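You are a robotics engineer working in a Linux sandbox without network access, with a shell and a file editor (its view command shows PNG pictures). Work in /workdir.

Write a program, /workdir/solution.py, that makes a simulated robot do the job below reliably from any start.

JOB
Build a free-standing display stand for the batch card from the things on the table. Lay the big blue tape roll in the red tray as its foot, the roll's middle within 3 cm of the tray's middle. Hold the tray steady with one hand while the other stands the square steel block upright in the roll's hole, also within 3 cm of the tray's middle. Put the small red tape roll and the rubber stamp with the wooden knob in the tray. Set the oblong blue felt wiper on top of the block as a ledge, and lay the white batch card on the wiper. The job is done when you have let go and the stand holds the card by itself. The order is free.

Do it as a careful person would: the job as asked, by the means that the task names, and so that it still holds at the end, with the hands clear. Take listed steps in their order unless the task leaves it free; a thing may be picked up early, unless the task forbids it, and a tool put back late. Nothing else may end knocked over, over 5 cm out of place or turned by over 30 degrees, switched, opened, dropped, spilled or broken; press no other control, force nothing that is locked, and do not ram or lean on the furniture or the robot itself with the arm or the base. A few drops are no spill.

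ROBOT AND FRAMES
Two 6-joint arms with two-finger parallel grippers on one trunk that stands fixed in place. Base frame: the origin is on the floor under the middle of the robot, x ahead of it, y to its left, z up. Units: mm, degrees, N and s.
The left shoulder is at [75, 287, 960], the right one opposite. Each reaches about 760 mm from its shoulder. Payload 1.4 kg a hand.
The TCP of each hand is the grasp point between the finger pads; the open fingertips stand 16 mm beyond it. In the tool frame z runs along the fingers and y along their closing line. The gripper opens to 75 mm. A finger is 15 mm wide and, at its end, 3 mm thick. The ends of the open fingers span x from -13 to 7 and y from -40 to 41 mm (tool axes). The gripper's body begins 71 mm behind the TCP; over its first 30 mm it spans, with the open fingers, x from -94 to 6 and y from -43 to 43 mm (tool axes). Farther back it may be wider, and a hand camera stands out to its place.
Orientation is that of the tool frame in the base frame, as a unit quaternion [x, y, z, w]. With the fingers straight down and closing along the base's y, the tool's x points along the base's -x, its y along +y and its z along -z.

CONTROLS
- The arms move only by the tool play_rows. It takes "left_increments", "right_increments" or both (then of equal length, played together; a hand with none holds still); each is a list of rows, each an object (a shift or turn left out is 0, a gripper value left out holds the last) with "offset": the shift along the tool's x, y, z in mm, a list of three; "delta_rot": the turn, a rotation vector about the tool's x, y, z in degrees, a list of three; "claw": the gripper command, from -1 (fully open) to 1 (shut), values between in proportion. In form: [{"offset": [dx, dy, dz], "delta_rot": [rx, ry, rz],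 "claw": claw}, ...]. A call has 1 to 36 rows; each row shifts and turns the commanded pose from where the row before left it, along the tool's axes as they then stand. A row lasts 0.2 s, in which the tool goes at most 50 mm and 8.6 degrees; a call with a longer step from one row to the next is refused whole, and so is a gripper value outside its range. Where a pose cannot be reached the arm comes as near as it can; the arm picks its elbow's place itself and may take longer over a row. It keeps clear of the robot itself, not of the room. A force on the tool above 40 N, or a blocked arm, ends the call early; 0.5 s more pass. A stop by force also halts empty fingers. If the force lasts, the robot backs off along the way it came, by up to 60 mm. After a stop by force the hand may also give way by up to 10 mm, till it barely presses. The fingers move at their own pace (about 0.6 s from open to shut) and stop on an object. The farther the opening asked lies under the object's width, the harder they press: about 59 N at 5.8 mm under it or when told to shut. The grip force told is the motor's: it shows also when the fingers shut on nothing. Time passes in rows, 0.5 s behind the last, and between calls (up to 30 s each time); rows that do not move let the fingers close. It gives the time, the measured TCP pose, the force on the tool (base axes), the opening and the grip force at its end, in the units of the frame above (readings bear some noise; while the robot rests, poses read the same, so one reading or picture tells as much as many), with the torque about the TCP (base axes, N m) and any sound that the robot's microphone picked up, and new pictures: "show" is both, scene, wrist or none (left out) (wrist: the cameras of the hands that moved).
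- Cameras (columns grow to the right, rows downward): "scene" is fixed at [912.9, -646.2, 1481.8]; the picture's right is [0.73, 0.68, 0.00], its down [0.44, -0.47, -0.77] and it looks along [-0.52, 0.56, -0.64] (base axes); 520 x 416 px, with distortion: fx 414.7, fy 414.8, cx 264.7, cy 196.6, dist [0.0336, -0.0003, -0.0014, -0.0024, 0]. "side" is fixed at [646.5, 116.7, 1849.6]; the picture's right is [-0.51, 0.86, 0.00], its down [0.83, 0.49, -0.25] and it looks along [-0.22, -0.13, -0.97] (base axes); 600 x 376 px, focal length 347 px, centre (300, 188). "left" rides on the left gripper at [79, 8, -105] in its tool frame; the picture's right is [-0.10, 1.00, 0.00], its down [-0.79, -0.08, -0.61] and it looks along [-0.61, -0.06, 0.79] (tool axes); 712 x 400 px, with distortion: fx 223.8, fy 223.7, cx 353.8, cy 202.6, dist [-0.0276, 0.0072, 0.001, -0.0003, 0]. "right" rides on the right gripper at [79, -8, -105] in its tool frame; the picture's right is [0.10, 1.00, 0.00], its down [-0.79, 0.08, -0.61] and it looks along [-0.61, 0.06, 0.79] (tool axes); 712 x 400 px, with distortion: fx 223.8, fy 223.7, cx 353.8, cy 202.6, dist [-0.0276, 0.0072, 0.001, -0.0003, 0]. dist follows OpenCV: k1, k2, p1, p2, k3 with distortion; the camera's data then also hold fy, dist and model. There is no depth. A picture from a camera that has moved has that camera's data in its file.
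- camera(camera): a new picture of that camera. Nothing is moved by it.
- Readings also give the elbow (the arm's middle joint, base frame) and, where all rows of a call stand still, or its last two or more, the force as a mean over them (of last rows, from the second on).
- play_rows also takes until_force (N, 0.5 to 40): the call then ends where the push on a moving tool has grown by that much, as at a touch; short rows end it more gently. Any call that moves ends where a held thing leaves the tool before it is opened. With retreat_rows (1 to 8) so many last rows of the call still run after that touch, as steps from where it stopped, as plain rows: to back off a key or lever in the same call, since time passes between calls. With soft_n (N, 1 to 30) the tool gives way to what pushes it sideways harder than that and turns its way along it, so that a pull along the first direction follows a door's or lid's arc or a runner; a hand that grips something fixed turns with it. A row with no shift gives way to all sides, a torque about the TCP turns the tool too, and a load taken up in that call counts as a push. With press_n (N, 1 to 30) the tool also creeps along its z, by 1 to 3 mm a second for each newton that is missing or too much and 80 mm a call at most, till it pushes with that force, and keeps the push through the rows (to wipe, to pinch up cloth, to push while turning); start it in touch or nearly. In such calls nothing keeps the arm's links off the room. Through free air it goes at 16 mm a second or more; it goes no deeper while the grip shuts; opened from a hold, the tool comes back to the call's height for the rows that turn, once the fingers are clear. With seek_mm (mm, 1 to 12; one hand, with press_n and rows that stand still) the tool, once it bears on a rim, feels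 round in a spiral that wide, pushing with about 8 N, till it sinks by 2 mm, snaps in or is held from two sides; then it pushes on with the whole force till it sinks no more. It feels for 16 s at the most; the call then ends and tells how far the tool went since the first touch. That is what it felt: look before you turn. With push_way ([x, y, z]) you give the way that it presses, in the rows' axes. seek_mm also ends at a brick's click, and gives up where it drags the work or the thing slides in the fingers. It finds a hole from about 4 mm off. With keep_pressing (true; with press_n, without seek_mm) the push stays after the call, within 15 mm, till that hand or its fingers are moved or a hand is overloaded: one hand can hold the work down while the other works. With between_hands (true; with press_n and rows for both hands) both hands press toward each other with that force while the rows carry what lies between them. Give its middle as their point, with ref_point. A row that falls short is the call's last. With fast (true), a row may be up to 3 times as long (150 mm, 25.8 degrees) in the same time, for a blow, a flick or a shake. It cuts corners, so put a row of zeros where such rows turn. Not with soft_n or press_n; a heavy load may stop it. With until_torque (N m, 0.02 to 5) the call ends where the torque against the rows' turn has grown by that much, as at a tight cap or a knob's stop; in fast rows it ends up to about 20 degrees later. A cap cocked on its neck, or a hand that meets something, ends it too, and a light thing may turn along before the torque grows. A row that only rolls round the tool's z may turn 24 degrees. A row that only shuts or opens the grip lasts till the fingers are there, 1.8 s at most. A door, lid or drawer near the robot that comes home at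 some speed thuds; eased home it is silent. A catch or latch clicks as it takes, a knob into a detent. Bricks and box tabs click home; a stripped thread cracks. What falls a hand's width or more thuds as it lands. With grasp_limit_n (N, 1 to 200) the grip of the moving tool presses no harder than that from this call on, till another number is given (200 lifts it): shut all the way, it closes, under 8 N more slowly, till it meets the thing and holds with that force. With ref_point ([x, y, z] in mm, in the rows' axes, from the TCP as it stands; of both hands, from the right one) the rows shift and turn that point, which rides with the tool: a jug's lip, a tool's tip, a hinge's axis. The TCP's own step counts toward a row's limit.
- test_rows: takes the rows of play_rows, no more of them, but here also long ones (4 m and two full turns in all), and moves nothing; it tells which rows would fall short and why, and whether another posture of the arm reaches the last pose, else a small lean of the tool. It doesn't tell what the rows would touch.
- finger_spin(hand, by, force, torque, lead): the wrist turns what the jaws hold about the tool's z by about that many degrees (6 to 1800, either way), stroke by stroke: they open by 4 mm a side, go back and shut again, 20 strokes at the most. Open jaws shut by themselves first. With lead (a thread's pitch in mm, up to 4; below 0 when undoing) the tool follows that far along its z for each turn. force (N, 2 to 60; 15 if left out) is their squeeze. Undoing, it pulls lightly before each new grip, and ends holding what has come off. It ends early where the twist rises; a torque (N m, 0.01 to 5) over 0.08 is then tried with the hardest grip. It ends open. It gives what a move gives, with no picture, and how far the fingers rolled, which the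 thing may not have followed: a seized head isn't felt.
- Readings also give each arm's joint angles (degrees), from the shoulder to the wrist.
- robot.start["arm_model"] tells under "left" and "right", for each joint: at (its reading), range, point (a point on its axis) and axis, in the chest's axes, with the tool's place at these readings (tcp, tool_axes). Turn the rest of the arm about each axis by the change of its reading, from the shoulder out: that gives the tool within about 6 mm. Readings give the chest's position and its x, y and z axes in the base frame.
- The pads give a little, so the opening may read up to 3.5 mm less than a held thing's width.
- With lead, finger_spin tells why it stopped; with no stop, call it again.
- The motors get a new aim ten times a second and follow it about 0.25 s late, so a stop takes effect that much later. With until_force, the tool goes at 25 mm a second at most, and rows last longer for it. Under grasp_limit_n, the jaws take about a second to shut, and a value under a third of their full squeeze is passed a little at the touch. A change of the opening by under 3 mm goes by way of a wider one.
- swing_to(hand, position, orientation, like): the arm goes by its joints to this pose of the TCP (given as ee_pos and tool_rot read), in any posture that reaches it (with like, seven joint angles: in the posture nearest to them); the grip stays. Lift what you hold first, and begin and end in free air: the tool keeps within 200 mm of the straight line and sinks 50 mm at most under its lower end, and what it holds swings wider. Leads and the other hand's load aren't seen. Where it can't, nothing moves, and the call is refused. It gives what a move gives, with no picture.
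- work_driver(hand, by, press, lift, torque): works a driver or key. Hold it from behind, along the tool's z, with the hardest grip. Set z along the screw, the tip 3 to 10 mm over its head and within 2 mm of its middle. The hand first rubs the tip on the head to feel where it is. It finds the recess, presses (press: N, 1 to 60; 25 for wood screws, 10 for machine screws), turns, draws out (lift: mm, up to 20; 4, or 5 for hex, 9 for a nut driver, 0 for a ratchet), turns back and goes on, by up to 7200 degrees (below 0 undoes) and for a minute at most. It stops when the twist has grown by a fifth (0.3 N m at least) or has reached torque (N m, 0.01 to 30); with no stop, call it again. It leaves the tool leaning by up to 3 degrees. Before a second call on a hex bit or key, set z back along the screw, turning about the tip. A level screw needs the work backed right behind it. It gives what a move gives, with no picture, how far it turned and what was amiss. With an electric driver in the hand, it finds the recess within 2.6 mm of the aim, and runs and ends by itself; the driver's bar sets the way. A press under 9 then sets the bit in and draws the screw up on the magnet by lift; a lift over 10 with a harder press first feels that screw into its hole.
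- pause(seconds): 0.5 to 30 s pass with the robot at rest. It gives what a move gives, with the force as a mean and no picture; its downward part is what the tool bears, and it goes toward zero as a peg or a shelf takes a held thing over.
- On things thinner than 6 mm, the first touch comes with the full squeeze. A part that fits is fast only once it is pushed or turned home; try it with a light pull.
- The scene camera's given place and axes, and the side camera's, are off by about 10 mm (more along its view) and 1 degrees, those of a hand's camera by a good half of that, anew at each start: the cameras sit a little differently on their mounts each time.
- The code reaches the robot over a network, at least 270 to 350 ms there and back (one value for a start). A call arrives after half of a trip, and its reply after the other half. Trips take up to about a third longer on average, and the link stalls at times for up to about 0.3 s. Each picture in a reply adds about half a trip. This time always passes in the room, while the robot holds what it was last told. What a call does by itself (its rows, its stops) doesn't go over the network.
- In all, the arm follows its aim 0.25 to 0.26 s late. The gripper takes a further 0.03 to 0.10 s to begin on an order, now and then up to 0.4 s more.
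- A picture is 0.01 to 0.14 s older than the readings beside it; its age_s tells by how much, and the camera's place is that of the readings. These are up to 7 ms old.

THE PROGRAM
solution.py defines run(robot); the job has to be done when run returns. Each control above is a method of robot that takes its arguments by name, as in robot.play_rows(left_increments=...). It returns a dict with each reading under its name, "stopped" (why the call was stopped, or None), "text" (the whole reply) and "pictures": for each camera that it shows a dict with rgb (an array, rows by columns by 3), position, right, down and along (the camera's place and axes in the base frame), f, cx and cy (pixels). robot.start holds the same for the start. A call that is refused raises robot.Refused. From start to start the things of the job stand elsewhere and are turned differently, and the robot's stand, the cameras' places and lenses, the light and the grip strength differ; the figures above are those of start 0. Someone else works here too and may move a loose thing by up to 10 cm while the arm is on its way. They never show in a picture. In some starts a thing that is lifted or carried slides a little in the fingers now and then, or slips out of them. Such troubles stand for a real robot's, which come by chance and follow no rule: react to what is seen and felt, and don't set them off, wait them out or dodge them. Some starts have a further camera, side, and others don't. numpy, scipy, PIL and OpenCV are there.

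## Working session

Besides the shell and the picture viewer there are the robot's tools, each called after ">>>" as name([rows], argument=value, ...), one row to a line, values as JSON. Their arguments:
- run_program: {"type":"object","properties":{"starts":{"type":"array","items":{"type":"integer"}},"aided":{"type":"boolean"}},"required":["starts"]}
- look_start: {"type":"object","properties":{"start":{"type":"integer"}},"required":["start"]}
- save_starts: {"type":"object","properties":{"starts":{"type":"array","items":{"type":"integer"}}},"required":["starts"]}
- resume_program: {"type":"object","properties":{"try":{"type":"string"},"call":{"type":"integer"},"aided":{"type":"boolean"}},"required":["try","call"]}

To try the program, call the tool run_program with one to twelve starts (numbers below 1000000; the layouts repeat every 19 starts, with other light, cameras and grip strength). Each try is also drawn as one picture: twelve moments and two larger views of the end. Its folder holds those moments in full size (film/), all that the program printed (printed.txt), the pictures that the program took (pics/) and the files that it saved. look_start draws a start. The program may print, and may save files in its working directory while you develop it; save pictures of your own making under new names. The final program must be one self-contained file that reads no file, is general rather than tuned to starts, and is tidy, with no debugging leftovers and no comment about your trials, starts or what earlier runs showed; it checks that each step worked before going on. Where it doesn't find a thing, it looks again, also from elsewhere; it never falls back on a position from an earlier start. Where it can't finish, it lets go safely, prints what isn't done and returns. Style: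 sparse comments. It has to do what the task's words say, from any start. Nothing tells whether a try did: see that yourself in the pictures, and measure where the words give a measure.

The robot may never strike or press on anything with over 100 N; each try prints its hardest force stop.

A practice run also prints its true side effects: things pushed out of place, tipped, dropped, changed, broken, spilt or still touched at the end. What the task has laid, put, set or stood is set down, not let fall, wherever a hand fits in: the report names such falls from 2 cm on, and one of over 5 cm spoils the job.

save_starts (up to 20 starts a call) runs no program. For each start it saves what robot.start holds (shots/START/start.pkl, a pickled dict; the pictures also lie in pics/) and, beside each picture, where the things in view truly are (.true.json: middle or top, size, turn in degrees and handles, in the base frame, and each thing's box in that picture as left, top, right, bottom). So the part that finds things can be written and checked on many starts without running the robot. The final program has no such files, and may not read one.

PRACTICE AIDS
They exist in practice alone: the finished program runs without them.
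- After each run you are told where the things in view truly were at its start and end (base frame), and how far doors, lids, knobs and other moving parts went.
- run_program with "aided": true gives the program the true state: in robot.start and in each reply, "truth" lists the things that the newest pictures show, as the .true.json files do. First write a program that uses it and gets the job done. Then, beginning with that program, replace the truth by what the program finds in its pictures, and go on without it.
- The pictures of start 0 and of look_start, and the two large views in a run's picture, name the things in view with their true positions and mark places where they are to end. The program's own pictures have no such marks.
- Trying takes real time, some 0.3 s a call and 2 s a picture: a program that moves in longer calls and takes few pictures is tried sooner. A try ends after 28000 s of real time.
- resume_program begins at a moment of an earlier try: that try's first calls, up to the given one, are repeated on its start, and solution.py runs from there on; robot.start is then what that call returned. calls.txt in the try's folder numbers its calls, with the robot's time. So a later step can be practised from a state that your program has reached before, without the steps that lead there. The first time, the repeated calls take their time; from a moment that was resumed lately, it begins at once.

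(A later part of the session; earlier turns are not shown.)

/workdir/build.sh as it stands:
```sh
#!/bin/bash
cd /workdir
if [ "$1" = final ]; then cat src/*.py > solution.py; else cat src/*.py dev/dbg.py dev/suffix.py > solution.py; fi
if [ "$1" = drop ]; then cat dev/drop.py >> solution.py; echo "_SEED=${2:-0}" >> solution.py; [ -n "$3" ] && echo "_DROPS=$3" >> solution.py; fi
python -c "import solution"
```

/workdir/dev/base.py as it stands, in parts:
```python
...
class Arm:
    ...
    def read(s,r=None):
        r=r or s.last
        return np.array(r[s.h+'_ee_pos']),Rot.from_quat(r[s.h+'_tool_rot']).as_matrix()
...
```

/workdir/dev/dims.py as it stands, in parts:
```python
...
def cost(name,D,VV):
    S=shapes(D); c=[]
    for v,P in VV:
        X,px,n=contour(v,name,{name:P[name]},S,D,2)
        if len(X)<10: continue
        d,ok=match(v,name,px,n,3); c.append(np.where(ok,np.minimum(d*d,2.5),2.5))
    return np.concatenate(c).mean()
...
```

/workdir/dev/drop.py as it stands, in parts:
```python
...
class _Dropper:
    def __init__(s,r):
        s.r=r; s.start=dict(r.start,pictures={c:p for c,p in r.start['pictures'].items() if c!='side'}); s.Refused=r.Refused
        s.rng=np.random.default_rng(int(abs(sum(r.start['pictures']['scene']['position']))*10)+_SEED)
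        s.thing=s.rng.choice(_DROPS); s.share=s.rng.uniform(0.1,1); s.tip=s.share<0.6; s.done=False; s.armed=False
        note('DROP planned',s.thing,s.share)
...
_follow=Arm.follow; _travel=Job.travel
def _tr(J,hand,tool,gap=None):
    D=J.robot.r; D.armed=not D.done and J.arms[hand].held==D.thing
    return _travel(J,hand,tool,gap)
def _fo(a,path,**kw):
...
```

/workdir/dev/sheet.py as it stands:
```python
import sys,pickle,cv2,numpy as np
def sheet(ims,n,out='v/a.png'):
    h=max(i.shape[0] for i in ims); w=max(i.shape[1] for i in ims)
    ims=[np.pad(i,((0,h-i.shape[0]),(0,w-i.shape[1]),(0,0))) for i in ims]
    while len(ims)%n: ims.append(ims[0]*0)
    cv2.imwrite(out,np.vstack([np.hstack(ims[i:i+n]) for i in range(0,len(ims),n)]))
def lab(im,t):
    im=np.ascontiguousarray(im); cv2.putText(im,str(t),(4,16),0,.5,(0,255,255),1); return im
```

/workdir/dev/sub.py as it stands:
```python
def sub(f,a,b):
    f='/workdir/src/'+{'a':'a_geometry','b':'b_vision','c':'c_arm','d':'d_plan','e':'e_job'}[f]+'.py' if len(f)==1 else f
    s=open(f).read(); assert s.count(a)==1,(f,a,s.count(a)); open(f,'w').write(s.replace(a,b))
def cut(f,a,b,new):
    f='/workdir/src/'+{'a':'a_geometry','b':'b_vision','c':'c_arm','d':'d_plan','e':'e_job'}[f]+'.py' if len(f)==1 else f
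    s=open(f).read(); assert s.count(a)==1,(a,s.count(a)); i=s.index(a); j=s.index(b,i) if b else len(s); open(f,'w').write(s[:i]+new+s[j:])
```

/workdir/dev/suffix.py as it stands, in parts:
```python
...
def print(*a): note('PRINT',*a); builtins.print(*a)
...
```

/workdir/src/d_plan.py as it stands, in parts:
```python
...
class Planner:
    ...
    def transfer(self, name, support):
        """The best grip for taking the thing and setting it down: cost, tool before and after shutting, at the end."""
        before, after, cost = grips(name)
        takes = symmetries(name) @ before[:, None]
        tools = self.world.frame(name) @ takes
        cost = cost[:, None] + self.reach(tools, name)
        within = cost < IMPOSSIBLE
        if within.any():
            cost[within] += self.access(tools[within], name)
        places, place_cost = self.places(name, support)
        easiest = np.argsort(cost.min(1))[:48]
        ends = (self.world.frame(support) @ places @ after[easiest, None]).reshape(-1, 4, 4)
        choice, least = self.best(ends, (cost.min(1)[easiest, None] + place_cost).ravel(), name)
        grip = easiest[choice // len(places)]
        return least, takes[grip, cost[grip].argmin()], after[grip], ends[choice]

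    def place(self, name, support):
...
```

View /workdir/v/a.png

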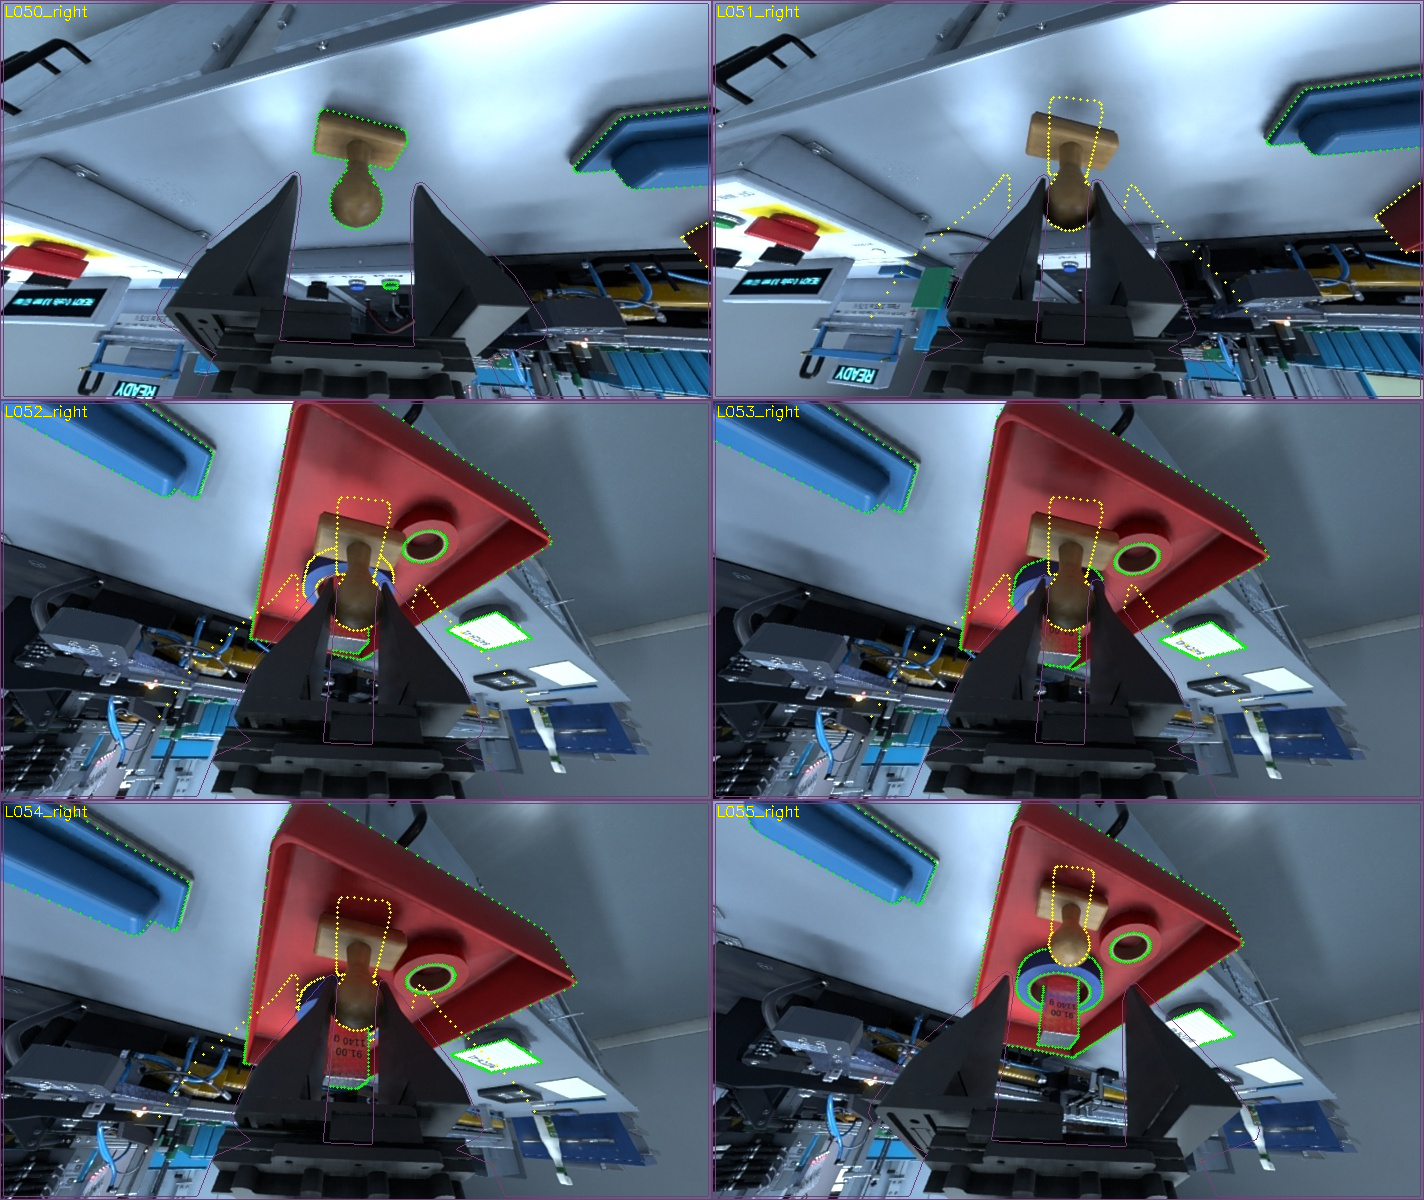

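```bash
cd /workdir && python - <<'E'
exec(open('dev/sub.py').read())
sub('d',"""        return least, takes[grip, cost[grip].argmin()], after[grip], ends[choice]
""","""        take = takes[grip, cost[grip].argmin()]
        # Only the stamp's knob is round, so its turn in the hand matters.
        return least, take, take if name == 'stamp' else after[grip], ends[choice]
""")
sub('dev/drop.py',"s.share=s.rng.uniform(0.1,1); s.tip=s.share<0.6;","s.share=s.rng.uniform(0.1,1) if s.thing=='block' else max(0,s.rng.uniform(-0.3-1.7*(s.thing=='card'),1)); s.tip=s.share<0.6 and s.thing=='block';")
sub('dev/drop.py',"def _tr(J,hand,tool,gap=None):","def _tr(J,hand,tool,gap=None,**k):")
sub('dev/drop.py',"_travel(J,hand,tool,gap)","_travel(J,hand,tool,gap,**k)")
E
for f in runs/01[0-8]*/log.txt; do grep -q 'DROP planned' $f && continue; awk -v f=$f '/^>> (pick|set_down)/{a=$0} /^#/{b=$0} /PRINT.*(left the|Trouble)/{print substr(f,6,13),a,substr($0,7,70)}' $f; done | cut -c1-170; ./build.sh drop 1 "['stamp','stamp','wiper','wiper','card','card','red roll']"
```

```text
012_start12/l >> pick ['left', 'block'] Trouble: no way to set the block down
012_start3/lo >> set_down ['right', 'wiper', 'block'] Trouble: the block is not seen where it was
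012_start5/lo >> set_down ['left', 'block', 'blue roll'] Trouble: the left hand does not get to its place
012_start5/lo >> set_down ['left', 'block', 'blue roll'] Trouble: the block has left the fingers
012_start5/lo >> set_down ['left', 'block', 'blue roll'] Trouble: stopped in row 1 (left hand): the held thing left the tool; t
012_start9/lo >> set_down ['left', 'block', 'blue roll'] Trouble: the left hand does not get to its place
012_start9/lo >> set_down ['left', 'block', 'blue roll'] Trouble: the left hand does not get to its place
013_start10/l >> pick ['right', 'block'] Trouble: the right hand does not get to its place
013_start10/l >> pick ['right', 'block'] Trouble: the left hand does not get to its place
013_start10/l >> pick ['right', 'block'] Trouble: the right hand does not get to its place
013_start10/l >> pick ['right', 'block'] Trouble: the right hand does not get to its place
013_start11/l >> set_down ['right', 'blue roll', 'tray'] Trouble: there is no way to take the block
013_start11/l >> set_down ['right', 'blue roll', 'tray'] Trouble: there is no way to take the block
013_start11/l >> set_down ['right', 'blue roll', 'tray'] Trouble: there is no way to take the block
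013_start11/l >> set_down ['right', 'blue roll', 'tray'] Trouble: there is no way to take the block
013_start17/l >> pick ['right', 'blue roll'] Trouble: the blue roll has moved
013_start18/l >> pick ['left', 'card'] Trouble: the fingers missed the card
013_start4/lo >> pick ['left', 'red roll'] Trouble: the red roll is not seen where it was
015_start38/l >> set_down ['right', 'card', 'wiper'] Trouble: the right hand does not get to its place
015_start38/l >> set_down ['right', 'card', 'wiper'] Trouble: not found: card
015_start38/l >> set_down ['right', 'card', 'wiper'] Trouble: not found: card
015_start38/l >> set_down ['right', 'card', 'wiper'] Trouble: not in place: card
015_start38/l >> set_down ['right', 'card', 'wiper'] Trouble: not in place: card
015_start45/l >> set_down ['left', 'block', 'blue roll'] Trouble: stopped (left hand): the held thing left the tool; the comman
015_start45/l >> set_down ['left', 'block', 'blue roll'] Trouble: the blue roll is not seen where it was
015_start49/l >> set_down ['right', 'stamp', 'tray'] Trouble: the stamp is not seen where it was
015_start54/l >> set_down ['right', 'stamp', 'tray'] Trouble: the stamp is not seen where it was
015_start55/l >> pick ['left', 'red roll'] Trouble: the red roll is not seen where it was
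015_start56/l >> pick ['left', 'block'] Trouble: the block has moved
017_start78/l  Trouble: not found: block
017_start78/l  Trouble: not found: block
017_start78/l >> set_down ['right', 'stamp', 'tray'] Trouble: the stamp is not seen where it was
017_start78/l >> set_down ['right', 'stamp', 'tray'] Trouble: not in place: block, wiper, card
017_start78/l >> set_down ['right', 'stamp', 'tray'] Trouble: not in place: block, wiper, card
017_start80/l >> pick ['right', 'blue roll'] Trouble: the blue roll is not seen where it was
017_start84/l >> set_down ['left', 'block', 'blue roll'] Trouble: stopped (left hand): the held thing left the tool; the comman
017_start87/l >> set_down ['right', 'stamp', 'tray'] Trouble: the stamp is not seen where it was
017_start89/l >> pick ['right', 'blue roll'] Trouble: the blue roll has moved
017_start91/l >> pick ['left', 'red roll'] Trouble: the red roll is not seen where it was
017_start99/l >> pick ['right', 'blue roll'] Trouble: the blue roll has moved
018_start102/ >> pick ['right', 'blue roll'] Trouble: stopped in row 9 (right hand): the held thing left the tool; 
018_start105/ >> pick ['right', 'blue roll'] Trouble: the blue roll is not seen where it was
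018_start106/ >> pick ['left', 'red roll'] Trouble: the red roll is not seen where it was
018_start106/ >> set_down ['right', 'stamp', 'tray'] Trouble: the stamp is not seen where it was
```

>>> run_program(starts=[111,112,113,114,115,116,117,118,119,120,121,122], aided=true)

```text
start 111: the program ran to its end; ended at 807 s after 245 calls; force stops 0; side effects: none; picture: runs/019_start111/film.png
truly, at the start (base frame, mm): masking tape middle [625.0, -349.0, 792.0], turned -125.0 degrees; reject tray middle [580.0, 76.0, 805.0], turned -4.0 degrees; height gauge block middle [669.0, 240.0, 825.0], turned 148.0 degrees; insulating tape middle [663.0, 386.0, 789.0], turned 93.0 degrees; rubber stamp middle [541.0, -472.0, 819.0], turned -137.0 degrees; felt wiper middle [493.0, -283.0, 801.0], turned 71.0 degrees; batch card middle [510.0, 290.0, 811.0], turned -90.0 degrees; main switch middle [525.0, -707.0, 852.0], turned to 0.0 degrees (shut -90.0, open 0.0); thermal paste tub middle [510.0, 290.0, 795.0], turned -90.0 degrees; feed start button middle [500.0, -780.0, 847.0], slid to -0.0 (shut 0.0, open 5.0)
truly, at the end (base frame, mm): masking tape middle [584.0, 79.0, 796.0], turned -111.0 degrees; reject tray middle [579.0, 75.0, 805.0], turned -4.0 degrees; height gauge block middle [585.0, 79.0, 829.0], turned 145.0 degrees; insulating tape middle [475.0, 108.0, 793.0], turned 79.0 degrees; rubber stamp middle [480.0, 32.0, 823.0], turned -85.0 degrees; felt wiper middle [591.0, -5.0, 841.0], turned 35.0 degrees; batch card middle [510.0, 290.0, 811.0], turned -90.0 degrees; thermal paste tub middle [510.0, 290.0, 795.0], turned -90.0 degrees; main switch middle [525.0, -707.0, 852.0], turned to 0.0 degrees (shut -90.0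, open 0.0)
truly, parts that move: main switch turns from -90 (shut) to 0 (open) degrees: 0 at the start, 0 to 0 on the way, 0 at the end; feed start button slides from 0 (shut) to 5 (open) mm: -0 at the start, -0 to -0 on the way, -0 at the end; pusher back button slides from 0 (shut) to 5 (open) mm: -0 at the start, -0 to -0 on the way, -0 at the end; stack press button slides from 0 (shut) to 5 (open) mm: -0 at the start, -0 to -0 on the way, -0 at the end; cell call button slides from 0 (shut) to 5 (open) mm: -0 at the start, -0 to -0 on the way, -0 at the end; clamp switch turns from -45 (shut) to 45 (open) degrees: -45 at the start, -45 to -45 on the way, -45 at the end; feed speed switch turns from -45 (shut) to 45 (open) degrees: -45 at the start, -45 to -45 on the way, -45 at the end; feed stop button slides from 0 (shut) to 5 (open) mm: -0 at the start, -0 to -0 on the way, -0 at the end
DROP wiper [594. -30. 878.]
Trouble: let fall on purpose
Trouble: not found: wiper
Trouble: not found: wiper
Trouble: not in place: wiper, card
Trouble: not in place: wiper, card
Not done: wiper, card

start 112: the program ran to its end; ended at 536 s after 251 calls; force stops 0; side effects: none; picture: runs/019_start112/film.png
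truly, at the start (base frame, mm): masking tape middle [603.0, -314.0, 792.0], turned 11.0 degrees; reject tray middle [552.0, -106.0, 805.0], turned 3.0 degrees; height gauge block middle [628.0, 138.0, 825.0], turned 179.0 degrees; insulating tape middle [663.0, 312.0, 789.0], turned -96.0 degrees; rubber stamp middle [561.0, -534.0, 819.0], turned 173.0 degrees; felt wiper middle [444.0, -336.0, 801.0], turned 36.0 degrees; batch card middle [460.0, 190.0, 811.0], turned -90.0 degrees; thermal paste tub middle [460.0, 190.0, 795.0], turned -90.0 degrees; main switch middle [475.0, -807.0, 852.0], turned to 0.0 degrees (shut -90.0, open 0.0)
truly, at the end (base frame, mm): masking tape middle [553.0, -104.0, 796.0], turned 34.0 degrees; reject tray middle [552.0, -106.0, 805.0], turned 3.0 degrees; height gauge block middle [557.0, -105.0, 829.0], turned 139.0 degrees; insulating tape middle [455.0, -77.0, 793.0], turned -173.0 degrees; rubber stamp middle [451.0, -151.0, 823.0], turned -136.0 degrees; felt wiper middle [557.0, -102.0, 896.0], turned 27.0 degrees; batch card middle [555.0, -104.0, 918.0], turned -89.0 degrees; thermal paste tub middle [460.0, 190.0, 795.0], turned -90.0 degrees; busbar middle [575.0, 563.0, 787.0], turned -87.0 degrees; mica board middle [465.0, 690.0, 781.0], turned -88.0 degrees; busbar middle [575.0, 619.0, 787.0], turned -93.0 degrees; busbar middle [623.0, 563.0, 787.0], turned -91.0 degrees
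truly, parts that move: main switch turns from -90 (shut) to 0 (open) degrees: 0 at the start, 0 to 0 on the way, 0 at the end; pusher back button slides from 0 (shut) to 5 (open) mm: -0 at the start, -0 to -0 on the way, -0 at the end; stack press button slides from 0 (shut) to 5 (open) mm: -0 at the start, -0 to -0 on the way, -0 at the end; cell call button slides from 0 (shut) to 5 (open) mm: -0 at the start, -0 to -0 on the way, -0 at the end; clamp switch turns from -45 (shut) to 45 (open) degrees: -45 at the start, -45 to -45 on the way, -45 at the end; middle cupboard right door turns from 0 (shut) to 110 (open) degrees: 0 at the start, 0 to 0 on the way, 0 at the end; stack pusher slides from 90 (shut) to -500 (open) mm: 0 at the start, 0 to 0 on the way, 0 at the end; middle cupboard left door turns from 0 (shut) to 110 (open) degrees: 0 at the start, 0 to 0 on the way, 0 at the end
DROP stamp [ 565. -489.  821.]
Trouble: let fall on purpose
The stand holds the card.

start 113: the program ran to its end; ended at 653 s after 270 calls; force stops 0; side effects: stamp was dropped, not set down; rubber stamp was let fall 10 cm into its place; picture: runs/019_start113/film.png
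truly, at the start (base frame, mm): masking tape middle [624.0, -301.0, 792.0], turned 107.0 degrees; reject tray middle [600.0, -39.0, 805.0], turned -35.0 degrees; height gauge block middle [643.0, 233.0, 825.0], turned 114.0 degrees; insulating tape middle [611.0, 390.0, 789.0], turned -29.0 degrees; rubber stamp middle [652.0, -442.0, 819.0], turned 148.0 degrees; felt wiper middle [485.0, -276.0, 801.0], turned -32.0 degrees; batch card middle [510.0, 240.0, 811.0], turned -90.0 degrees; thermal paste tub middle [510.0, 240.0, 795.0], turned -90.0 degrees; main switch middle [525.0, -757.0, 852.0], turned to 0.0 degrees (shut -90.0, open 0.0)
truly, at the end (base frame, mm): masking tape middle [603.0, -36.0, 796.0], turned 138.0 degrees; reject tray middle [602.0, -39.0, 805.0], turned -35.0 degrees; height gauge block middle [605.0, -36.0, 829.0], turned 50.0 degrees; insulating tape middle [538.0, 55.0, 793.0], turned -65.0 degrees; rubber stamp middle [674.0, -88.0, 800.0], turned 134.0 degrees; felt wiper middle [609.0, -34.0, 896.0], turned 34.0 degrees; batch card middle [608.0, -35.0, 918.0], turned -77.0 degrees; thermal paste tub middle [510.0, 240.0, 795.0], turned -90.0 degrees
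truly, parts that move: main switch turns from -90 (shut) to 0 (open) degrees: 0 at the start, 0 to 0 on the way, 0 at the end; pusher back button slides from 0 (shut) to 5 (open) mm: -0 at the start, -0 to -0 on the way, -0 at the end; stack press button slides from 0 (shut) to 5 (open) mm: -0 at the start, -0 to -0 on the way, -0 at the end; cell call button slides from 0 (shut) to 5 (open) mm: -0 at the start, -0 to -0 on the way, -0 at the end; clamp switch turns from -45 (shut) to 45 (open) degrees: -45 at the start, -45 to -45 on the way, -45 at the end; feed start button slides from 0 (shut) to 5 (open) mm: -0 at the start, -0 to -0 on the way, -0 at the end; feed stop button slides from 0 (shut) to 5 (open) mm: -0 at the start, -0 to -0 on the way, -0 at the end; middle cupboard right door turns from 0 (shut) to 110 (open) degrees: 0 at the start, 0 to 0 on the way, 0 at the end
Trouble: the blue roll has moved
DROP stamp [ 645. -184.  865.]
Trouble: let fall on purpose
There is no way to take the stamp.
Trouble: not in place: stamp
There is no way to take the stamp.
Trouble: not in place: stamp
There is no way to take the stamp.
Trouble: not in place: stamp
Not done: stamp

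start 114: the program ran to its end; ended at 615 s after 257 calls; force stops 0; side effects: none; picture: runs/019_start114/film.png
truly, at the start (base frame, mm): masking tape middle [611.0, -241.0, 792.0], turned -179.0 degrees; reject tray middle [560.0, 13.0, 805.0], turned -82.0 degrees; height gauge block middle [588.0, 223.0, 825.0], turned 178.0 degrees; insulating tape middle [644.0, 359.0, 789.0], turned -70.0 degrees; rubber stamp middle [483.0, -458.0, 819.0], turned -151.0 degrees; felt wiper middle [423.0, -301.0, 801.0], turned -92.0 degrees; batch card middle [460.0, 290.0, 811.0], turned -90.0 degrees; main switch middle [475.0, -707.0, 852.0], turned to 0.0 degrees (shut -90.0, open 0.0); thermal paste tub middle [460.0, 290.0, 795.0], turned -90.0 degrees; feed start button middle [450.0, -780.0, 847.0], slid to -0.0 (shut 0.0, open 5.0); feed stop button middle [450.0, -840.0, 847.0], slid to -0.0 (shut 0.0, open 5.0)
truly, at the end (base frame, mm): masking tape middle [562.0, 15.0, 796.0], turned -137.0 degrees; reject tray middle [560.0, 13.0, 805.0], turned -82.0 degrees; height gauge block middle [562.0, 16.0, 829.0], turned 134.0 degrees; insulating tape middle [519.0, 115.0, 793.0], turned -142.0 degrees; rubber stamp middle [541.0, -98.0, 823.0], turned -101.0 degrees; felt wiper middle [563.0, 20.0, 896.0], turned -141.0 degrees; batch card middle [561.0, 15.0, 918.0], turned -91.0 degrees; thermal paste tub middle [460.0, 290.0, 795.0], turned -90.0 degrees; main switch middle [475.0, -707.0, 852.0], turned to 0.0 degrees (shut -90.0, open 0.0); feed start button middle [450.0, -780.0, 847.0], slid to -0.0 (shut 0.0, open 5.0)
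truly, parts that move: main switch turns from -90 (shut) to 0 (open) degrees: 0 at the start, 0 to 0 on the way, 0 at the end; feed start button slides from 0 (shut) to 5 (open) mm: -0 at the start, -0 to -0 on the way, -0 at the end; feed stop button slides from 0 (shut) to 5 (open) mm: -0 at the start, -0 to -0 on the way, -0 at the end; pusher back button slides from 0 (shut) to 5 (open) mm: -0 at the start, -0 to -0 on the way, -0 at the end; stack press button slides from 0 (shut) to 5 (open) mm: -0 at the start, -0 to -0 on the way, -0 at the end; cell call button slides from 0 (shut) to 5 (open) mm: -0 at the start, -0 to -0 on the way, -0 at the end; clamp switch turns from -45 (shut) to 45 (open) degrees: -45 at the start, -45 to -45 on the way, -45 at the end; feed speed switch turns from -45 (shut) to 45 (open) degrees: -45 at the start, -45 to -45 on the way, -45 at the end
Trouble: the blue roll is not seen where it was
DROP stamp [ 469. -456.  814.]
Trouble: let fall on purpose
The stand holds the card.

start 115: the program ran to its end; ended at 506 s after 238 calls; force stops 0; side effects: none; picture: runs/019_start115/film.png
truly, at the start (base frame, mm): masking tape middle [664.0, -271.0, 792.0], turned 107.0 degrees; reject tray middle [526.0, 3.0, 805.0], turned 84.0 degrees; height gauge block middle [645.0, 343.0, 825.0], turned 36.0 degrees; insulating tape middle [730.0, 404.0, 789.0], turned 55.0 degrees; rubber stamp middle [562.0, -434.0, 819.0], turned 45.0 degrees; felt wiper middle [505.0, -271.0, 801.0], turned -8.0 degrees; batch card middle [510.0, 290.0, 811.0], turned -90.0 degrees; thermal paste tub middle [510.0, 290.0, 795.0], turned -90.0 degrees; main switch middle [525.0, -707.0, 852.0], turned to 0.0 degrees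 (shut -90.0, open 0.0); feed start button middle [500.0, -780.0, 847.0], slid to -0.0 (shut 0.0, open 5.0)
truly, at the end (base frame, mm): masking tape middle [521.0, 9.0, 796.0], turned 104.0 degrees; reject tray middle [526.0, 3.0, 805.0], turned 84.0 degrees; height gauge block middle [520.0, 8.0, 829.0], turned -41.0 degrees; insulating tape middle [506.0, -108.0, 793.0], turned 20.0 degrees; rubber stamp middle [574.0, -69.0, 823.0], turned 75.0 degrees; felt wiper middle [521.0, 9.0, 896.0], turned 45.0 degrees; batch card middle [520.0, 7.0, 918.0], turned -110.0 degrees; thermal paste tub middle [510.0, 290.0, 795.0], turned -90.0 degrees; main switch middle [525.0, -707.0, 852.0], turned to 0.0 degrees (shut -90.0, open 0.0)
truly, parts that move: main switch turns from -90 (shut) to 0 (open) degrees: 0 at the start, 0 to 0 on the way, 0 at the end; feed start button slides from 0 (shut) to 5 (open) mm: -0 at the start, -0 to -0 on the way, -0 at the end; pusher back button slides from 0 (shut) to 5 (open) mm: -0 at the start, -0 to -0 on the way, -0 at the end; stack press button slides from 0 (shut) to 5 (open) mm: -0 at the start, -0 to -0 on the way, -0 at the end; cell call button slides from 0 (shut) to 5 (open) mm: -0 at the start, -0 to -0 on the way, -0 at the end; clamp switch turns from -45 (shut) to 45 (open) degrees: -45 at the start, -45 to -45 on the way, -45 at the end; feed stop button slides from 0 (shut) to 5 (open) mm: -0 at the start, -0 to -0 on the way, -0 at the end; feed speed switch turns from -45 (shut) to 45 (open) degrees: -45 at the start, -45 to -45 on the way, -45 at the end
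DROP wiper [ 510. -233.  850.]
Trouble: let fall on purpose
The stand holds the card.

start 116: the program ran to its end; ended at 523 s after 232 calls; force stops 0; side effects: none; picture: runs/019_start116/film.png
truly, at the start (base frame, mm): masking tape middle [582.0, -204.0, 792.0], turned 76.0 degrees; reject tray middle [557.0, 23.0, 805.0], turned 17.0 degrees; height gauge block middle [659.0, 215.0, 825.0], turned -162.0 degrees; insulating tape middle [584.0, 295.0, 789.0], turned 72.0 degrees; rubber stamp middle [537.0, -365.0, 819.0], turned -119.0 degrees; felt wiper middle [464.0, -203.0, 801.0], turned -89.0 degrees; batch card middle [460.0, 290.0, 811.0], turned -90.0 degrees; thermal paste tub middle [460.0, 290.0, 795.0], turned -90.0 degrees; main switch middle [475.0, -707.0, 852.0], turned to 0.0 degrees (shut -90.0, open 0.0); feed start button middle [450.0, -780.0, 847.0], slid to -0.0 (shut 0.0, open 5.0)
truly, at the end (base frame, mm): masking tape middle [560.0, 27.0, 796.0], turned 87.0 degrees; reject tray middle [558.0, 24.0, 805.0], turned 17.0 degrees; height gauge block middle [561.0, 29.0, 829.0], turned 143.0 degrees; insulating tape middle [456.0, 32.0, 793.0], turned 31.0 degrees; rubber stamp middle [467.0, -45.0, 823.0], turned -74.0 degrees; felt wiper middle [561.0, 29.0, 896.0], turned -137.0 degrees; batch card middle [561.0, 28.0, 918.0], turned -102.0 degrees; thermal paste tub middle [460.0, 290.0, 795.0], turned -90.0 degrees; main switch middle [475.0, -707.0, 852.0], turned to 0.0 degrees (shut -90.0, open 0.0)
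truly, parts that move: main switch turns from -90 (shut) to 0 (open) degrees: 0 at the start, 0 to 0 on the way, 0 at the end; feed start button slides from 0 (shut) to 5 (open) mm: -0 at the start, -0 to -0 on the way, -0 at the end; pusher back button slides from 0 (shut) to 5 (open) mm: -0 at the start, -0 to -0 on the way, -0 at the end; stack press button slides from 0 (shut) to 5 (open) mm: -0 at the start, -0 to -0 on the way, -0 at the end; cell call button slides from 0 (shut) to 5 (open) mm: -0 at the start, -0 to -0 on the way, -0 at the end; clamp switch turns from -45 (shut) to 45 (open) degrees: -45 at the start, -45 to -45 on the way, -45 at the end; feed speed switch turns from -45 (shut) to 45 (open) degrees: -45 at the start, -45 to -45 on the way, -45 at the end; feed stop button slides from 0 (shut) to 5 (open) mm: -0 at the start, -0 to -0 on the way, -0 at the end
DROP stamp [ 532. -375.  818.]
Trouble: let fall on purpose
The stand holds the card.

start 117: the program ran to its end; ended at 484 s after 228 calls; force stops 0; side effects: none; picture: runs/019_start117/film.png
truly, at the start (base frame, mm): masking tape middle [555.0, -407.0, 792.0], turned -98.0 degrees; reject tray middle [465.0, -44.0, 805.0], turned 3.0 degrees; height gauge block middle [624.0, 128.0, 825.0], turned 178.0 degrees; insulating tape middle [540.0, 291.0, 789.0], turned -177.0 degrees; rubber stamp middle [527.0, -506.0, 819.0], turned -165.0 degrees; felt wiper middle [380.0, -351.0, 801.0], turned 56.0 degrees; batch card middle [410.0, 190.0, 811.0], turned -90.0 degrees; thermal paste tub middle [410.0, 190.0, 795.0], turned -90.0 degrees; main switch middle [425.0, -807.0, 852.0], turned to 0.0 degrees (shut -90.0, open 0.0)
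truly, at the end (base frame, mm): masking tape middle [465.0, -42.0, 796.0], turned -19.0 degrees; reject tray middle [465.0, -44.0, 805.0], turned 3.0 degrees; height gauge block middle [464.0, -40.0, 829.0], turned 127.0 degrees; insulating tape middle [575.0, -14.0, 793.0], turned 136.0 degrees; rubber stamp middle [372.0, -87.0, 823.0], turned -97.0 degrees; felt wiper middle [465.0, -39.0, 896.0], turned 42.0 degrees; batch card middle [465.0, -40.0, 918.0], turned -103.0 degrees; thermal paste tub middle [410.0, 190.0, 795.0], turned -90.0 degrees; busbar middle [525.0, 563.0, 787.0], turned -87.0 degrees; mica board middle [415.0, 690.0, 781.0], turned -88.0 degrees; busbar middle [525.0, 619.0, 787.0], turned -93.0 degrees; busbar middle [573.0, 563.0, 787.0], turned -91.0 degrees; busbar tray middle [550.0, 620.0, 790.0], turned -90.0 degrees; busbar middle [525.0, 675.0, 787.0], turned -94.0 degrees; pusher back button middle [660.0, -430.0, 832.0], slid to -0.0 (shut 0.0, open 5.0); busbar middle [573.0, 619.0, 787.0], turned -94.0 degrees
truly, parts that move: main switch turns from -90 (shut) to 0 (open) degrees: 0 at the start, 0 to 0 on the way, 0 at the end; pusher back button slides from 0 (shut) to 5 (open) mm: -0 at the start, -0 to -0 on the way, -0 at the end; stack press button slides from 0 (shut) to 5 (open) mm: -0 at the start, -0 to -0 on the way, -0 at the end; cell call button slides from 0 (shut) to 5 (open) mm: -0 at the start, -0 to -0 on the way, -0 at the end; clamp switch turns from -45 (shut) to 45 (open) degrees: -45 at the start, -45 to -45 on the way, -45 at the end; stack pusher slides from 90 (shut) to -500 (open) mm: 0 at the start, 0 to 0 on the way, 0 at the end; middle cupboard right door turns from 0 (shut) to 110 (open) degrees: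 0 at the start, 0 to 0 on the way, 0 at the end; middle cupboard left door turns from 0 (shut) to 110 (open) degrees: 0 at the start, 0 to 0 on the way, 0 at the end
DROP stamp [ 525. -520.  818.]
Trouble: let fall on purpose
The stand holds the card.

start 118: the program ran to its end; ended at 532 s after 249 calls; force stops 0; side effects: none; picture: runs/019_start118/film.png
truly, at the start (base frame, mm): masking tape middle [538.0, -339.0, 792.0], turned -158.0 degrees; reject tray middle [479.0, 30.0, 805.0], turned 158.0 degrees; height gauge block middle [526.0, 283.0, 825.0], turned -17.0 degrees; insulating tape middle [510.0, 397.0, 789.0], turned -175.0 degrees; rubber stamp middle [413.0, -453.0, 819.0], turned 169.0 degrees; felt wiper middle [397.0, -305.0, 801.0], turned 166.0 degrees; batch card middle [410.0, 290.0, 811.0], turned -90.0 degrees; thermal paste tub middle [410.0, 290.0, 795.0], turned -90.0 degrees; main switch middle [425.0, -707.0, 852.0], turned to 0.0 degrees (shut -90.0, open 0.0); feed start button middle [400.0, -780.0, 847.0], slid to -0.0 (shut 0.0, open 5.0); feed stop button middle [400.0, -840.0, 847.0], slid to -0.0 (shut 0.0, open 5.0); clamp switch middle [660.0, -508.0, 838.0], turned to -45.0 degrees (shut -45.0, open 45.0); feed speed switch middle [480.0, -820.0, 853.0], turned to -45.0 degrees (shut -45.0, open 45.0); cell call button middle [660.0, -440.0, 832.0], slid to -0.0 (shut 0.0, open 5.0)
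truly, at the end (base frame, mm): masking tape middle [481.0, 33.0, 796.0], turned -111.0 degrees; reject tray middle [480.0, 30.0, 805.0], turned 158.0 degrees; height gauge block middle [481.0, 33.0, 829.0], turned -42.0 degrees; insulating tape middle [391.0, 92.0, 793.0], turned 132.0 degrees; rubber stamp middle [550.0, -46.0, 823.0], turned -171.0 degrees; felt wiper middle [483.0, 34.0, 896.0], turned -132.0 degrees; batch card middle [483.0, 33.0, 918.0], turned -116.0 degrees; thermal paste tub middle [410.0, 290.0, 795.0], turned -90.0 degrees; main switch middle [425.0, -707.0, 852.0], turned to 0.0 degrees (shut -90.0, open 0.0); stack press button middle [660.0, -385.0, 832.0], slid to -0.0 (shut 0.0, open 5.0); busbar middle [525.0, 663.0, 787.0], turned -87.0 degrees; feed start button middle [400.0, -780.0, 847.0], slid to -0.0 (shut 0.0, open 5.0); cell call button middle [660.0, -440.0, 832.0], slid to -0.0 (shut 0.0, open 5.0); pusher back button middle [660.0, -330.0, 832.0], slid to -0.0 (shut 0.0, open 5.0); clamp switch middle [660.0, -508.0, 838.0], turned to -45.0 degrees (shut -45.0, open 45.0)
truly, parts that move: main switch turns from -90 (shut) to 0 (open) degrees: 0 at the start, 0 to 0 on the way, 0 at the end; feed start button slides from 0 (shut) to 5 (open) mm: -0 at the start, -0 to -0 on the way, -0 at the end; feed stop button slides from 0 (shut) to 5 (open) mm: -0 at the start, -0 to -0 on the way, -0 at the end; clamp switch turns from -45 (shut) to 45 (open) degrees: -45 at the start, -45 to -45 on the way, -45 at the end; feed speed switch turns from -45 (shut) to 45 (open) degrees: -45 at the start, -45 to -45 on the way, -45 at the end; cell call button slides from 0 (shut) to 5 (open) mm: -0 at the start, -0 to -0 on the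 way, -0 at the end; stack pusher slides from 90 (shut) to -500 (open) mm: 0 at the start, 0 to 0 on the way, 0 at the end; pusher back button slides from 0 (shut) to 5 (open) mm: -0 at the start, -0 to -0 on the way, -0 at the end
DROP stamp [ 537. -139.  850.]
Trouble: let fall on purpose
The stand holds the card.

start 119: the program ran to its end; ended at 499 s after 229 calls; force stops 0; side effects: none; picture: runs/019_start119/film.png
truly, at the start (base frame, mm): masking tape middle [611.0, -291.0, 792.0], turned 99.0 degrees; reject tray middle [616.0, -25.0, 805.0], turned 87.0 degrees; height gauge block middle [592.0, 218.0, 825.0], turned 18.0 degrees; insulating tape middle [530.0, 341.0, 789.0], turned -18.0 degrees; rubber stamp middle [540.0, -493.0, 819.0], turned -152.0 degrees; felt wiper middle [483.0, -320.0, 801.0], turned -78.0 degrees; batch card middle [460.0, 240.0, 811.0], turned -90.0 degrees; thermal paste tub middle [460.0, 240.0, 795.0], turned -90.0 degrees; main switch middle [475.0, -757.0, 852.0], turned to 0.0 degrees (shut -90.0, open 0.0); feed start button middle [450.0, -830.0, 847.0], slid to -0.0 (shut 0.0, open 5.0)
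truly, at the end (base frame, mm): masking tape middle [616.0, -22.0, 796.0], turned 77.0 degrees; reject tray middle [617.0, -23.0, 805.0], turned 87.0 degrees; height gauge block middle [616.0, -22.0, 829.0], turned -37.0 degrees; insulating tape middle [586.0, 75.0, 793.0], turned -51.0 degrees; rubber stamp middle [575.0, -128.0, 823.0], turned -102.0 degrees; felt wiper middle [617.0, -19.0, 896.0], turned 27.0 degrees; batch card middle [615.0, -22.0, 918.0], turned -88.0 degrees; thermal paste tub middle [460.0, 240.0, 795.0], turned -90.0 degrees; busbar middle [575.0, 613.0, 787.0], turned -87.0 degrees; mica board middle [465.0, 740.0, 781.0], turned -88.0 degrees
truly, parts that move: main switch turns from -90 (shut) to 0 (open) degrees: 0 at the start, 0 to 0 on the way, 0 at the end; feed start button slides from 0 (shut) to 5 (open) mm: -0 at the start, -0 to -0 on the way, -0 at the end; pusher back button slides from 0 (shut) to 5 (open) mm: -0 at the start, -0 to -0 on the way, -0 at the end; stack press button slides from 0 (shut) to 5 (open) mm: -0 at the start, -0 to -0 on the way, -0 at the end; cell call button slides from 0 (shut) to 5 (open) mm: -0 at the start, -0 to -0 on the way, -0 at the end; clamp switch turns from -45 (shut) to 45 (open) degrees: -45 at the start, -45 to -45 on the way, -45 at the end; feed speed switch turns from -45 (shut) to 45 (open) degrees: -45 at the start, -45 to -45 on the way, -45 at the end; middle cupboard right door turns from 0 (shut) to 110 (open) degrees: 0 at the start, 0 to 0 on the way, 0 at the end
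DROP wiper [ 483. -281.  861.]
Trouble: let fall on purpose
The stand holds the card.

start 120: the program ran to its end; ended at 575 s after 267 calls; force stops 0; side effects: none; picture: runs/019_start120/film.png
truly, at the start (base frame, mm): masking tape middle [558.0, -415.0, 792.0], turned -6.0 degrees; reject tray middle [475.0, -152.0, 805.0], turned 25.0 degrees; height gauge block middle [503.0, 50.0, 825.0], turned -147.0 degrees; insulating tape middle [519.0, 300.0, 789.0], turned 140.0 degrees; rubber stamp middle [439.0, -477.0, 819.0], turned -14.0 degrees; felt wiper middle [398.0, -371.0, 801.0], turned 160.0 degrees; batch card middle [410.0, 190.0, 811.0], turned -90.0 degrees; thermal paste tub middle [410.0, 190.0, 795.0], turned -90.0 degrees; main switch middle [425.0, -807.0, 852.0], turned to 0.0 degrees (shut -90.0, open 0.0); busbar middle [525.0, 563.0, 787.0], turned -87.0 degrees; busbar middle [573.0, 563.0, 787.0], turned -91.0 degrees
truly, at the end (base frame, mm): masking tape middle [480.0, -146.0, 796.0], turned 30.0 degrees; reject tray middle [475.0, -151.0, 805.0], turned 25.0 degrees; height gauge block middle [482.0, -147.0, 829.0], turned -150.0 degrees; insulating tape middle [373.0, -160.0, 793.0], turned 65.0 degrees; rubber stamp middle [596.0, -137.0, 823.0], turned 46.0 degrees; felt wiper middle [483.0, -147.0, 896.0], turned -159.0 degrees; batch card middle [483.0, -145.0, 918.0], turned -84.0 degrees; thermal paste tub middle [410.0, 189.0, 795.0], turned -89.0 degrees; busbar middle [525.0, 563.0, 787.0], turned -87.0 degrees; mica board middle [415.0, 690.0, 781.0], turned -88.0 degrees; busbar middle [525.0, 619.0, 787.0], turned -93.0 degrees; busbar middle [573.0, 563.0, 787.0], turned -91.0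 degrees; busbar tray middle [550.0, 620.0, 790.0], turned -90.0 degrees; pusher back button middle [660.0, -430.0, 832.0], slid to -0.0 (shut 0.0, open 5.0); stack press button middle [660.0, -485.0, 832.0], slid to -0.0 (shut 0.0, open 5.0); busbar middle [573.0, 619.0, 787.0], turned -94.0 degrees
truly, parts that move: main switch turns from -90 (shut) to 0 (open) degrees: 0 at the start, 0 to 0 on the way, 0 at the end; pusher back button slides from 0 (shut) to 5 (open) mm: -0 at the start, -0 to -0 on the way, -0 at the end; stack press button slides from 0 (shut) to 5 (open) mm: -0 at the start, -0 to -0 on the way, -0 at the end; cell call button slides from 0 (shut) to 5 (open) mm: -0 at the start, -0 to -0 on the way, -0 at the end; clamp switch turns from -45 (shut) to 45 (open) degrees: -45 at the start, -45 to -45 on the way, -45 at the end; middle cupboard right door turns from 0 (shut) to 110 (open) degrees: 0 at the start, 0 to 0 on the way, 0 at the end; stack pusher slides from 90 (shut) to -500 (open) mm: 0 at the start, 0 to 0 on the way, 0 at the end; middle cupboard left door turns from 0 (shut) to 110 (open) degrees: 0 at the start, 0 to 0 on the way, 0 at the end
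Trouble: the block has left the fingers
DROP wiper [ 375. -357.  837.]
Trouble: let fall on purpose
The stand holds the card.

start 121: the program ran to its end; ended at 590 s after 253 calls; force stops 0; side effects: none; picture: runs/019_start121/film.png
truly, at the start (base frame, mm): masking tape middle [555.0, -348.0, 792.0], turned -101.0 degrees; reject tray middle [518.0, -149.0, 805.0], turned 6.0 degrees; height gauge block middle [473.0, 24.0, 825.0], turned -21.0 degrees; insulating tape middle [631.0, 274.0, 789.0], turned 3.0 degrees; rubber stamp middle [415.0, -504.0, 819.0], turned 152.0 degrees; felt wiper middle [379.0, -345.0, 801.0], turned -164.0 degrees; batch card middle [410.0, 190.0, 811.0], turned -90.0 degrees; thermal paste tub middle [410.0, 190.0, 795.0], turned -90.0 degrees; main switch middle [425.0, -807.0, 852.0], turned to 0.0 degrees (shut -90.0, open 0.0); busbar middle [525.0, 563.0, 787.0], turned -87.0 degrees; busbar middle [573.0, 563.0, 787.0], turned -91.0 degrees; feed start button middle [400.0, -880.0, 847.0], slid to -0.0 (shut 0.0, open 5.0)
truly, at the end (base frame, mm): masking tape middle [520.0, -150.0, 796.0], turned -74.0 degrees; reject tray middle [518.0, -149.0, 805.0], turned 6.0 degrees; height gauge block middle [521.0, -152.0, 829.0], turned -58.0 degrees; insulating tape middle [419.0, -124.0, 793.0], turned -41.0 degrees; rubber stamp middle [418.0, -200.0, 823.0], turned -154.0 degrees; felt wiper middle [520.0, -151.0, 896.0], turned -163.0 degrees; batch card middle [521.0, -151.0, 918.0], turned -83.0 degrees; thermal paste tub middle [412.0, 187.0, 795.0], turned -91.0 degrees; busbar middle [525.0, 563.0, 787.0], turned -87.0 degrees; mica board middle [415.0, 690.0, 781.0], turned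 -88.0 degrees; busbar middle [525.0, 619.0, 787.0], turned -93.0 degrees; busbar middle [573.0, 563.0, 787.0], turned -91.0 degrees; busbar tray middle [550.0, 620.0, 790.0], turned -90.0 degrees; pusher back button middle [660.0, -430.0, 832.0], slid to -0.0 (shut 0.0, open 5.0); busbar middle [573.0, 619.0, 787.0], turned -94.0 degrees; busbar middle [525.0, 675.0, 787.0], turned -94.0 degrees
truly, parts that move: main switch turns from -90 (shut) to 0 (open) degrees: 0 at the start, 0 to 0 on the way, 0 at the end; feed start button slides from 0 (shut) to 5 (open) mm: -0 at the start, -0 to -0 on the way, -0 at the end; pusher back button slides from 0 (shut) to 5 (open) mm: -0 at the start, -0 to -0 on the way, -0 at the end; stack press button slides from 0 (shut) to 5 (open) mm: -0 at the start, -0 to -0 on the way, -0 at the end; cell call button slides from 0 (shut) to 5 (open) mm: -0 at the start, -0 to -0 on the way, -0 at the end; clamp switch turns from -45 (shut) to 45 (open) degrees: -45 at the start, -45 to -45 on the way, -45 at the end; middle cupboard right door turns from 0 (shut) to 110 (open) degrees: 0 at the start, 0 to 0 on the way, 0 at the end; stack pusher slides from 90 (shut) to -500 (open) mm: 0 at the start, 0 to 0 on the way, 0 at the end
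Trouble: the blue roll is not seen where it was
DROP card [412. 197. 829.]
Trouble: let fall on purpose
The stand holds the card.

start 122: the program ran to its end; ended at 473 s after 228 calls; force stops 0; side effects: none; picture: runs/019_start122/film.png
truly, at the start (base frame, mm): masking tape middle [586.0, -395.0, 792.0], turned 167.0 degrees; reject tray middle [542.0, -71.0, 805.0], turned 160.0 degrees; height gauge block middle [619.0, 189.0, 825.0], turned -39.0 degrees; insulating tape middle [561.0, 421.0, 789.0], turned -54.0 degrees; rubber stamp middle [421.0, -436.0, 819.0], turned -105.0 degrees; felt wiper middle [445.0, -299.0, 801.0], turned 13.0 degrees; batch card middle [460.0, 240.0, 811.0], turned -90.0 degrees; thermal paste tub middle [460.0, 240.0, 795.0], turned -90.0 degrees; main switch middle [475.0, -757.0, 852.0], turned to 0.0 degrees (shut -90.0, open 0.0); feed start button middle [450.0, -830.0, 847.0], slid to -0.0 (shut 0.0, open 5.0)
truly, at the end (base frame, mm): masking tape middle [542.0, -69.0, 796.0], turned -136.0 degrees; reject tray middle [543.0, -71.0, 805.0], turned 160.0 degrees; height gauge block middle [546.0, -71.0, 829.0], turned -40.0 degrees; insulating tape middle [452.0, -10.0, 793.0], turned -118.0 degrees; rubber stamp middle [609.0, -147.0, 823.0], turned -49.0 degrees; felt wiper middle [546.0, -69.0, 896.0], turned 35.0 degrees; batch card middle [543.0, -70.0, 918.0], turned -106.0 degrees; thermal paste tub middle [460.0, 240.0, 795.0], turned -90.0 degrees; busbar middle [575.0, 613.0, 787.0], turned -87.0 degrees; main switch middle [475.0, -757.0, 852.0], turned to 0.0 degrees (shut -90.0, open 0.0)
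truly, parts that move: main switch turns from -90 (shut) to 0 (open) degrees: 0 at the start, 0 to 0 on the way, 0 at the end; feed start button slides from 0 (shut) to 5 (open) mm: -0 at the start, -0 to -0 on the way, -0 at the end; pusher back button slides from 0 (shut) to 5 (open) mm: -0 at the start, -0 to -0 on the way, -0 at the end; stack press button slides from 0 (shut) to 5 (open) mm: -0 at the start, -0 to -0 on the way, -0 at the end; cell call button slides from 0 (shut) to 5 (open) mm: -0 at the start, -0 to -0 on the way, -0 at the end; clamp switch turns from -45 (shut) to 45 (open) degrees: -45 at the start, -45 to -45 on the way, -45 at the end; feed speed switch turns from -45 (shut) to 45 (open) degrees: -45 at the start, -45 to -45 on the way, -45 at the end; middle cupboard right door turns from 0 (shut) to 110 (open) degrees: 0 at the start, 0 to 0 on the way, 0 at the end
DROP red roll [561. 414. 816.]
Trouble: let fall on purpose
The stand holds the card.
```

```bash
cd /workdir && grep -n 'FIND wiper\|inspect' runs/019_start111/log.txt | cut -c1-200 | tail -9;  grep -n 'FIND stamp' runs/019_start113/log.txt | cut -c1-200; ls runs/019_start111/*scene.jpg | tail -1;  ls runs/019_start113/*scene.jpg | tail -1; python - <<'E'
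import sys,glob,cv2,pickle; sys.path.insert(0,'dev')
from sheet import *
ims=[]
for r,m in (('111','felt wiper'),('113','rubber stamp')):
    fs=sorted(glob.glob(f'runs/019_start{r}/L*_right.jpg'))
    for f in [sorted(glob.glob(f'runs/019_start{r}/L*_scene.jpg'))[-1],fs[-2 if r=='111' else -4]]: ims.append(lab(cv2.imread(f),f[9:-4]))
    for f in sorted(glob.glob(f'runs/019_start{r}/look*.pkl'))[-1:]: print(pickle.load(open(f,'rb'))['truth'].get(m))
sheet(ims,2)
E
```

```text
377:FIND wiper new [(0.01, [566, 53, 781], 3), (-0.04, [574, 69, 809], 90), (-0.05, [560, 55, 784], 0), (-0.05, [566, 53, 781], 3)] 28.9s
382:>> inspect []
393:FIND wiper new [(-0.05, [574, 69, 809], 90), (-0.06, [554, 85, 784], 0), (-0.07, [559, 55, 784], 0), (-0.08, [560, 95, 784], 0)] 37.1s
426:FIND wiper new [(-0.06, [560, 95, 784], 0), (-0.06, [545, 41, 809], 90), (-0.07, [560, 55, 784], 0), (-0.08, [564, 50, 784], 0)] 30.7s
431:>> inspect []
442:FIND wiper new [(-0.06, [559, 55, 784], 0), (-0.06, [560, 95, 784], 0), (-0.06, [559, 55, 784], 0), (-0.07, [560, 95, 784], 0)] 39.8s
481:FIND wiper new [(-0.01, [554, 85, 784], 0), (-0.02, [555, 85, 784], 0), (-0.03, [555, 85, 784], 0), (-0.04, [560, 55, 784], 0)] 29.6s
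486:>> inspect []
497:FIND wiper new [(-0.03, [554, 85, 784], 0), (-0.05, [560, 95, 784], 0), (-0.07, [559, 55, 784], 0), (-0.08, [560, 55, 784], 0)] 31.8s
9:FIND stamp new [(0.16, [642, -440, 780], 0), (0.16, [642, -440, 780], 0), (0.02, [640, -465, 780], 0), (-0.05, [645, -420, 780], 0)] 0.4s
38:FIND stamp new [(1.29, [642, -439, 780], 0), (1.25, [642, -439, 780], 0), (0.8, [642, -439, 780], 0), (0.61, [643, -439, 780], 0)] 2.5s
86:FIND stamp was 1.21 [] 0.0s
348:FIND stamp new [(0.78, [637, -114, 798], 88), (0.78, [637, -114, 798], 89), (0.74, [638, -115, 798], 89), (0.63, [638, -116, 798], 89)] 32.3s
497:FIND stamp was 0.73 [] 0.1s
547:FIND stamp was 0.60 [] 0.0s
runs/019_start111/L088_scene.jpg
runs/019_start113/L096_scene.jpg
{'name': 'felt wiper', 'centre': [591.0, -5.0, 841.0], 'size': [100.0, 50.0, 42.0], 'yaw': 35.0, 'tilt': 55, 'foot_top_z': [784.0, 899.0]}
{'name': 'rubber stamp', 'centre': [674.0, -88.0, 800.0], 'size': [62.0, 32.0, 78.0], 'yaw': 134.0, 'tilt': 89, 'foot_top_z': [783.0, 816.0], 'handles': [[690.0, -73.0, 800.0]]}
```

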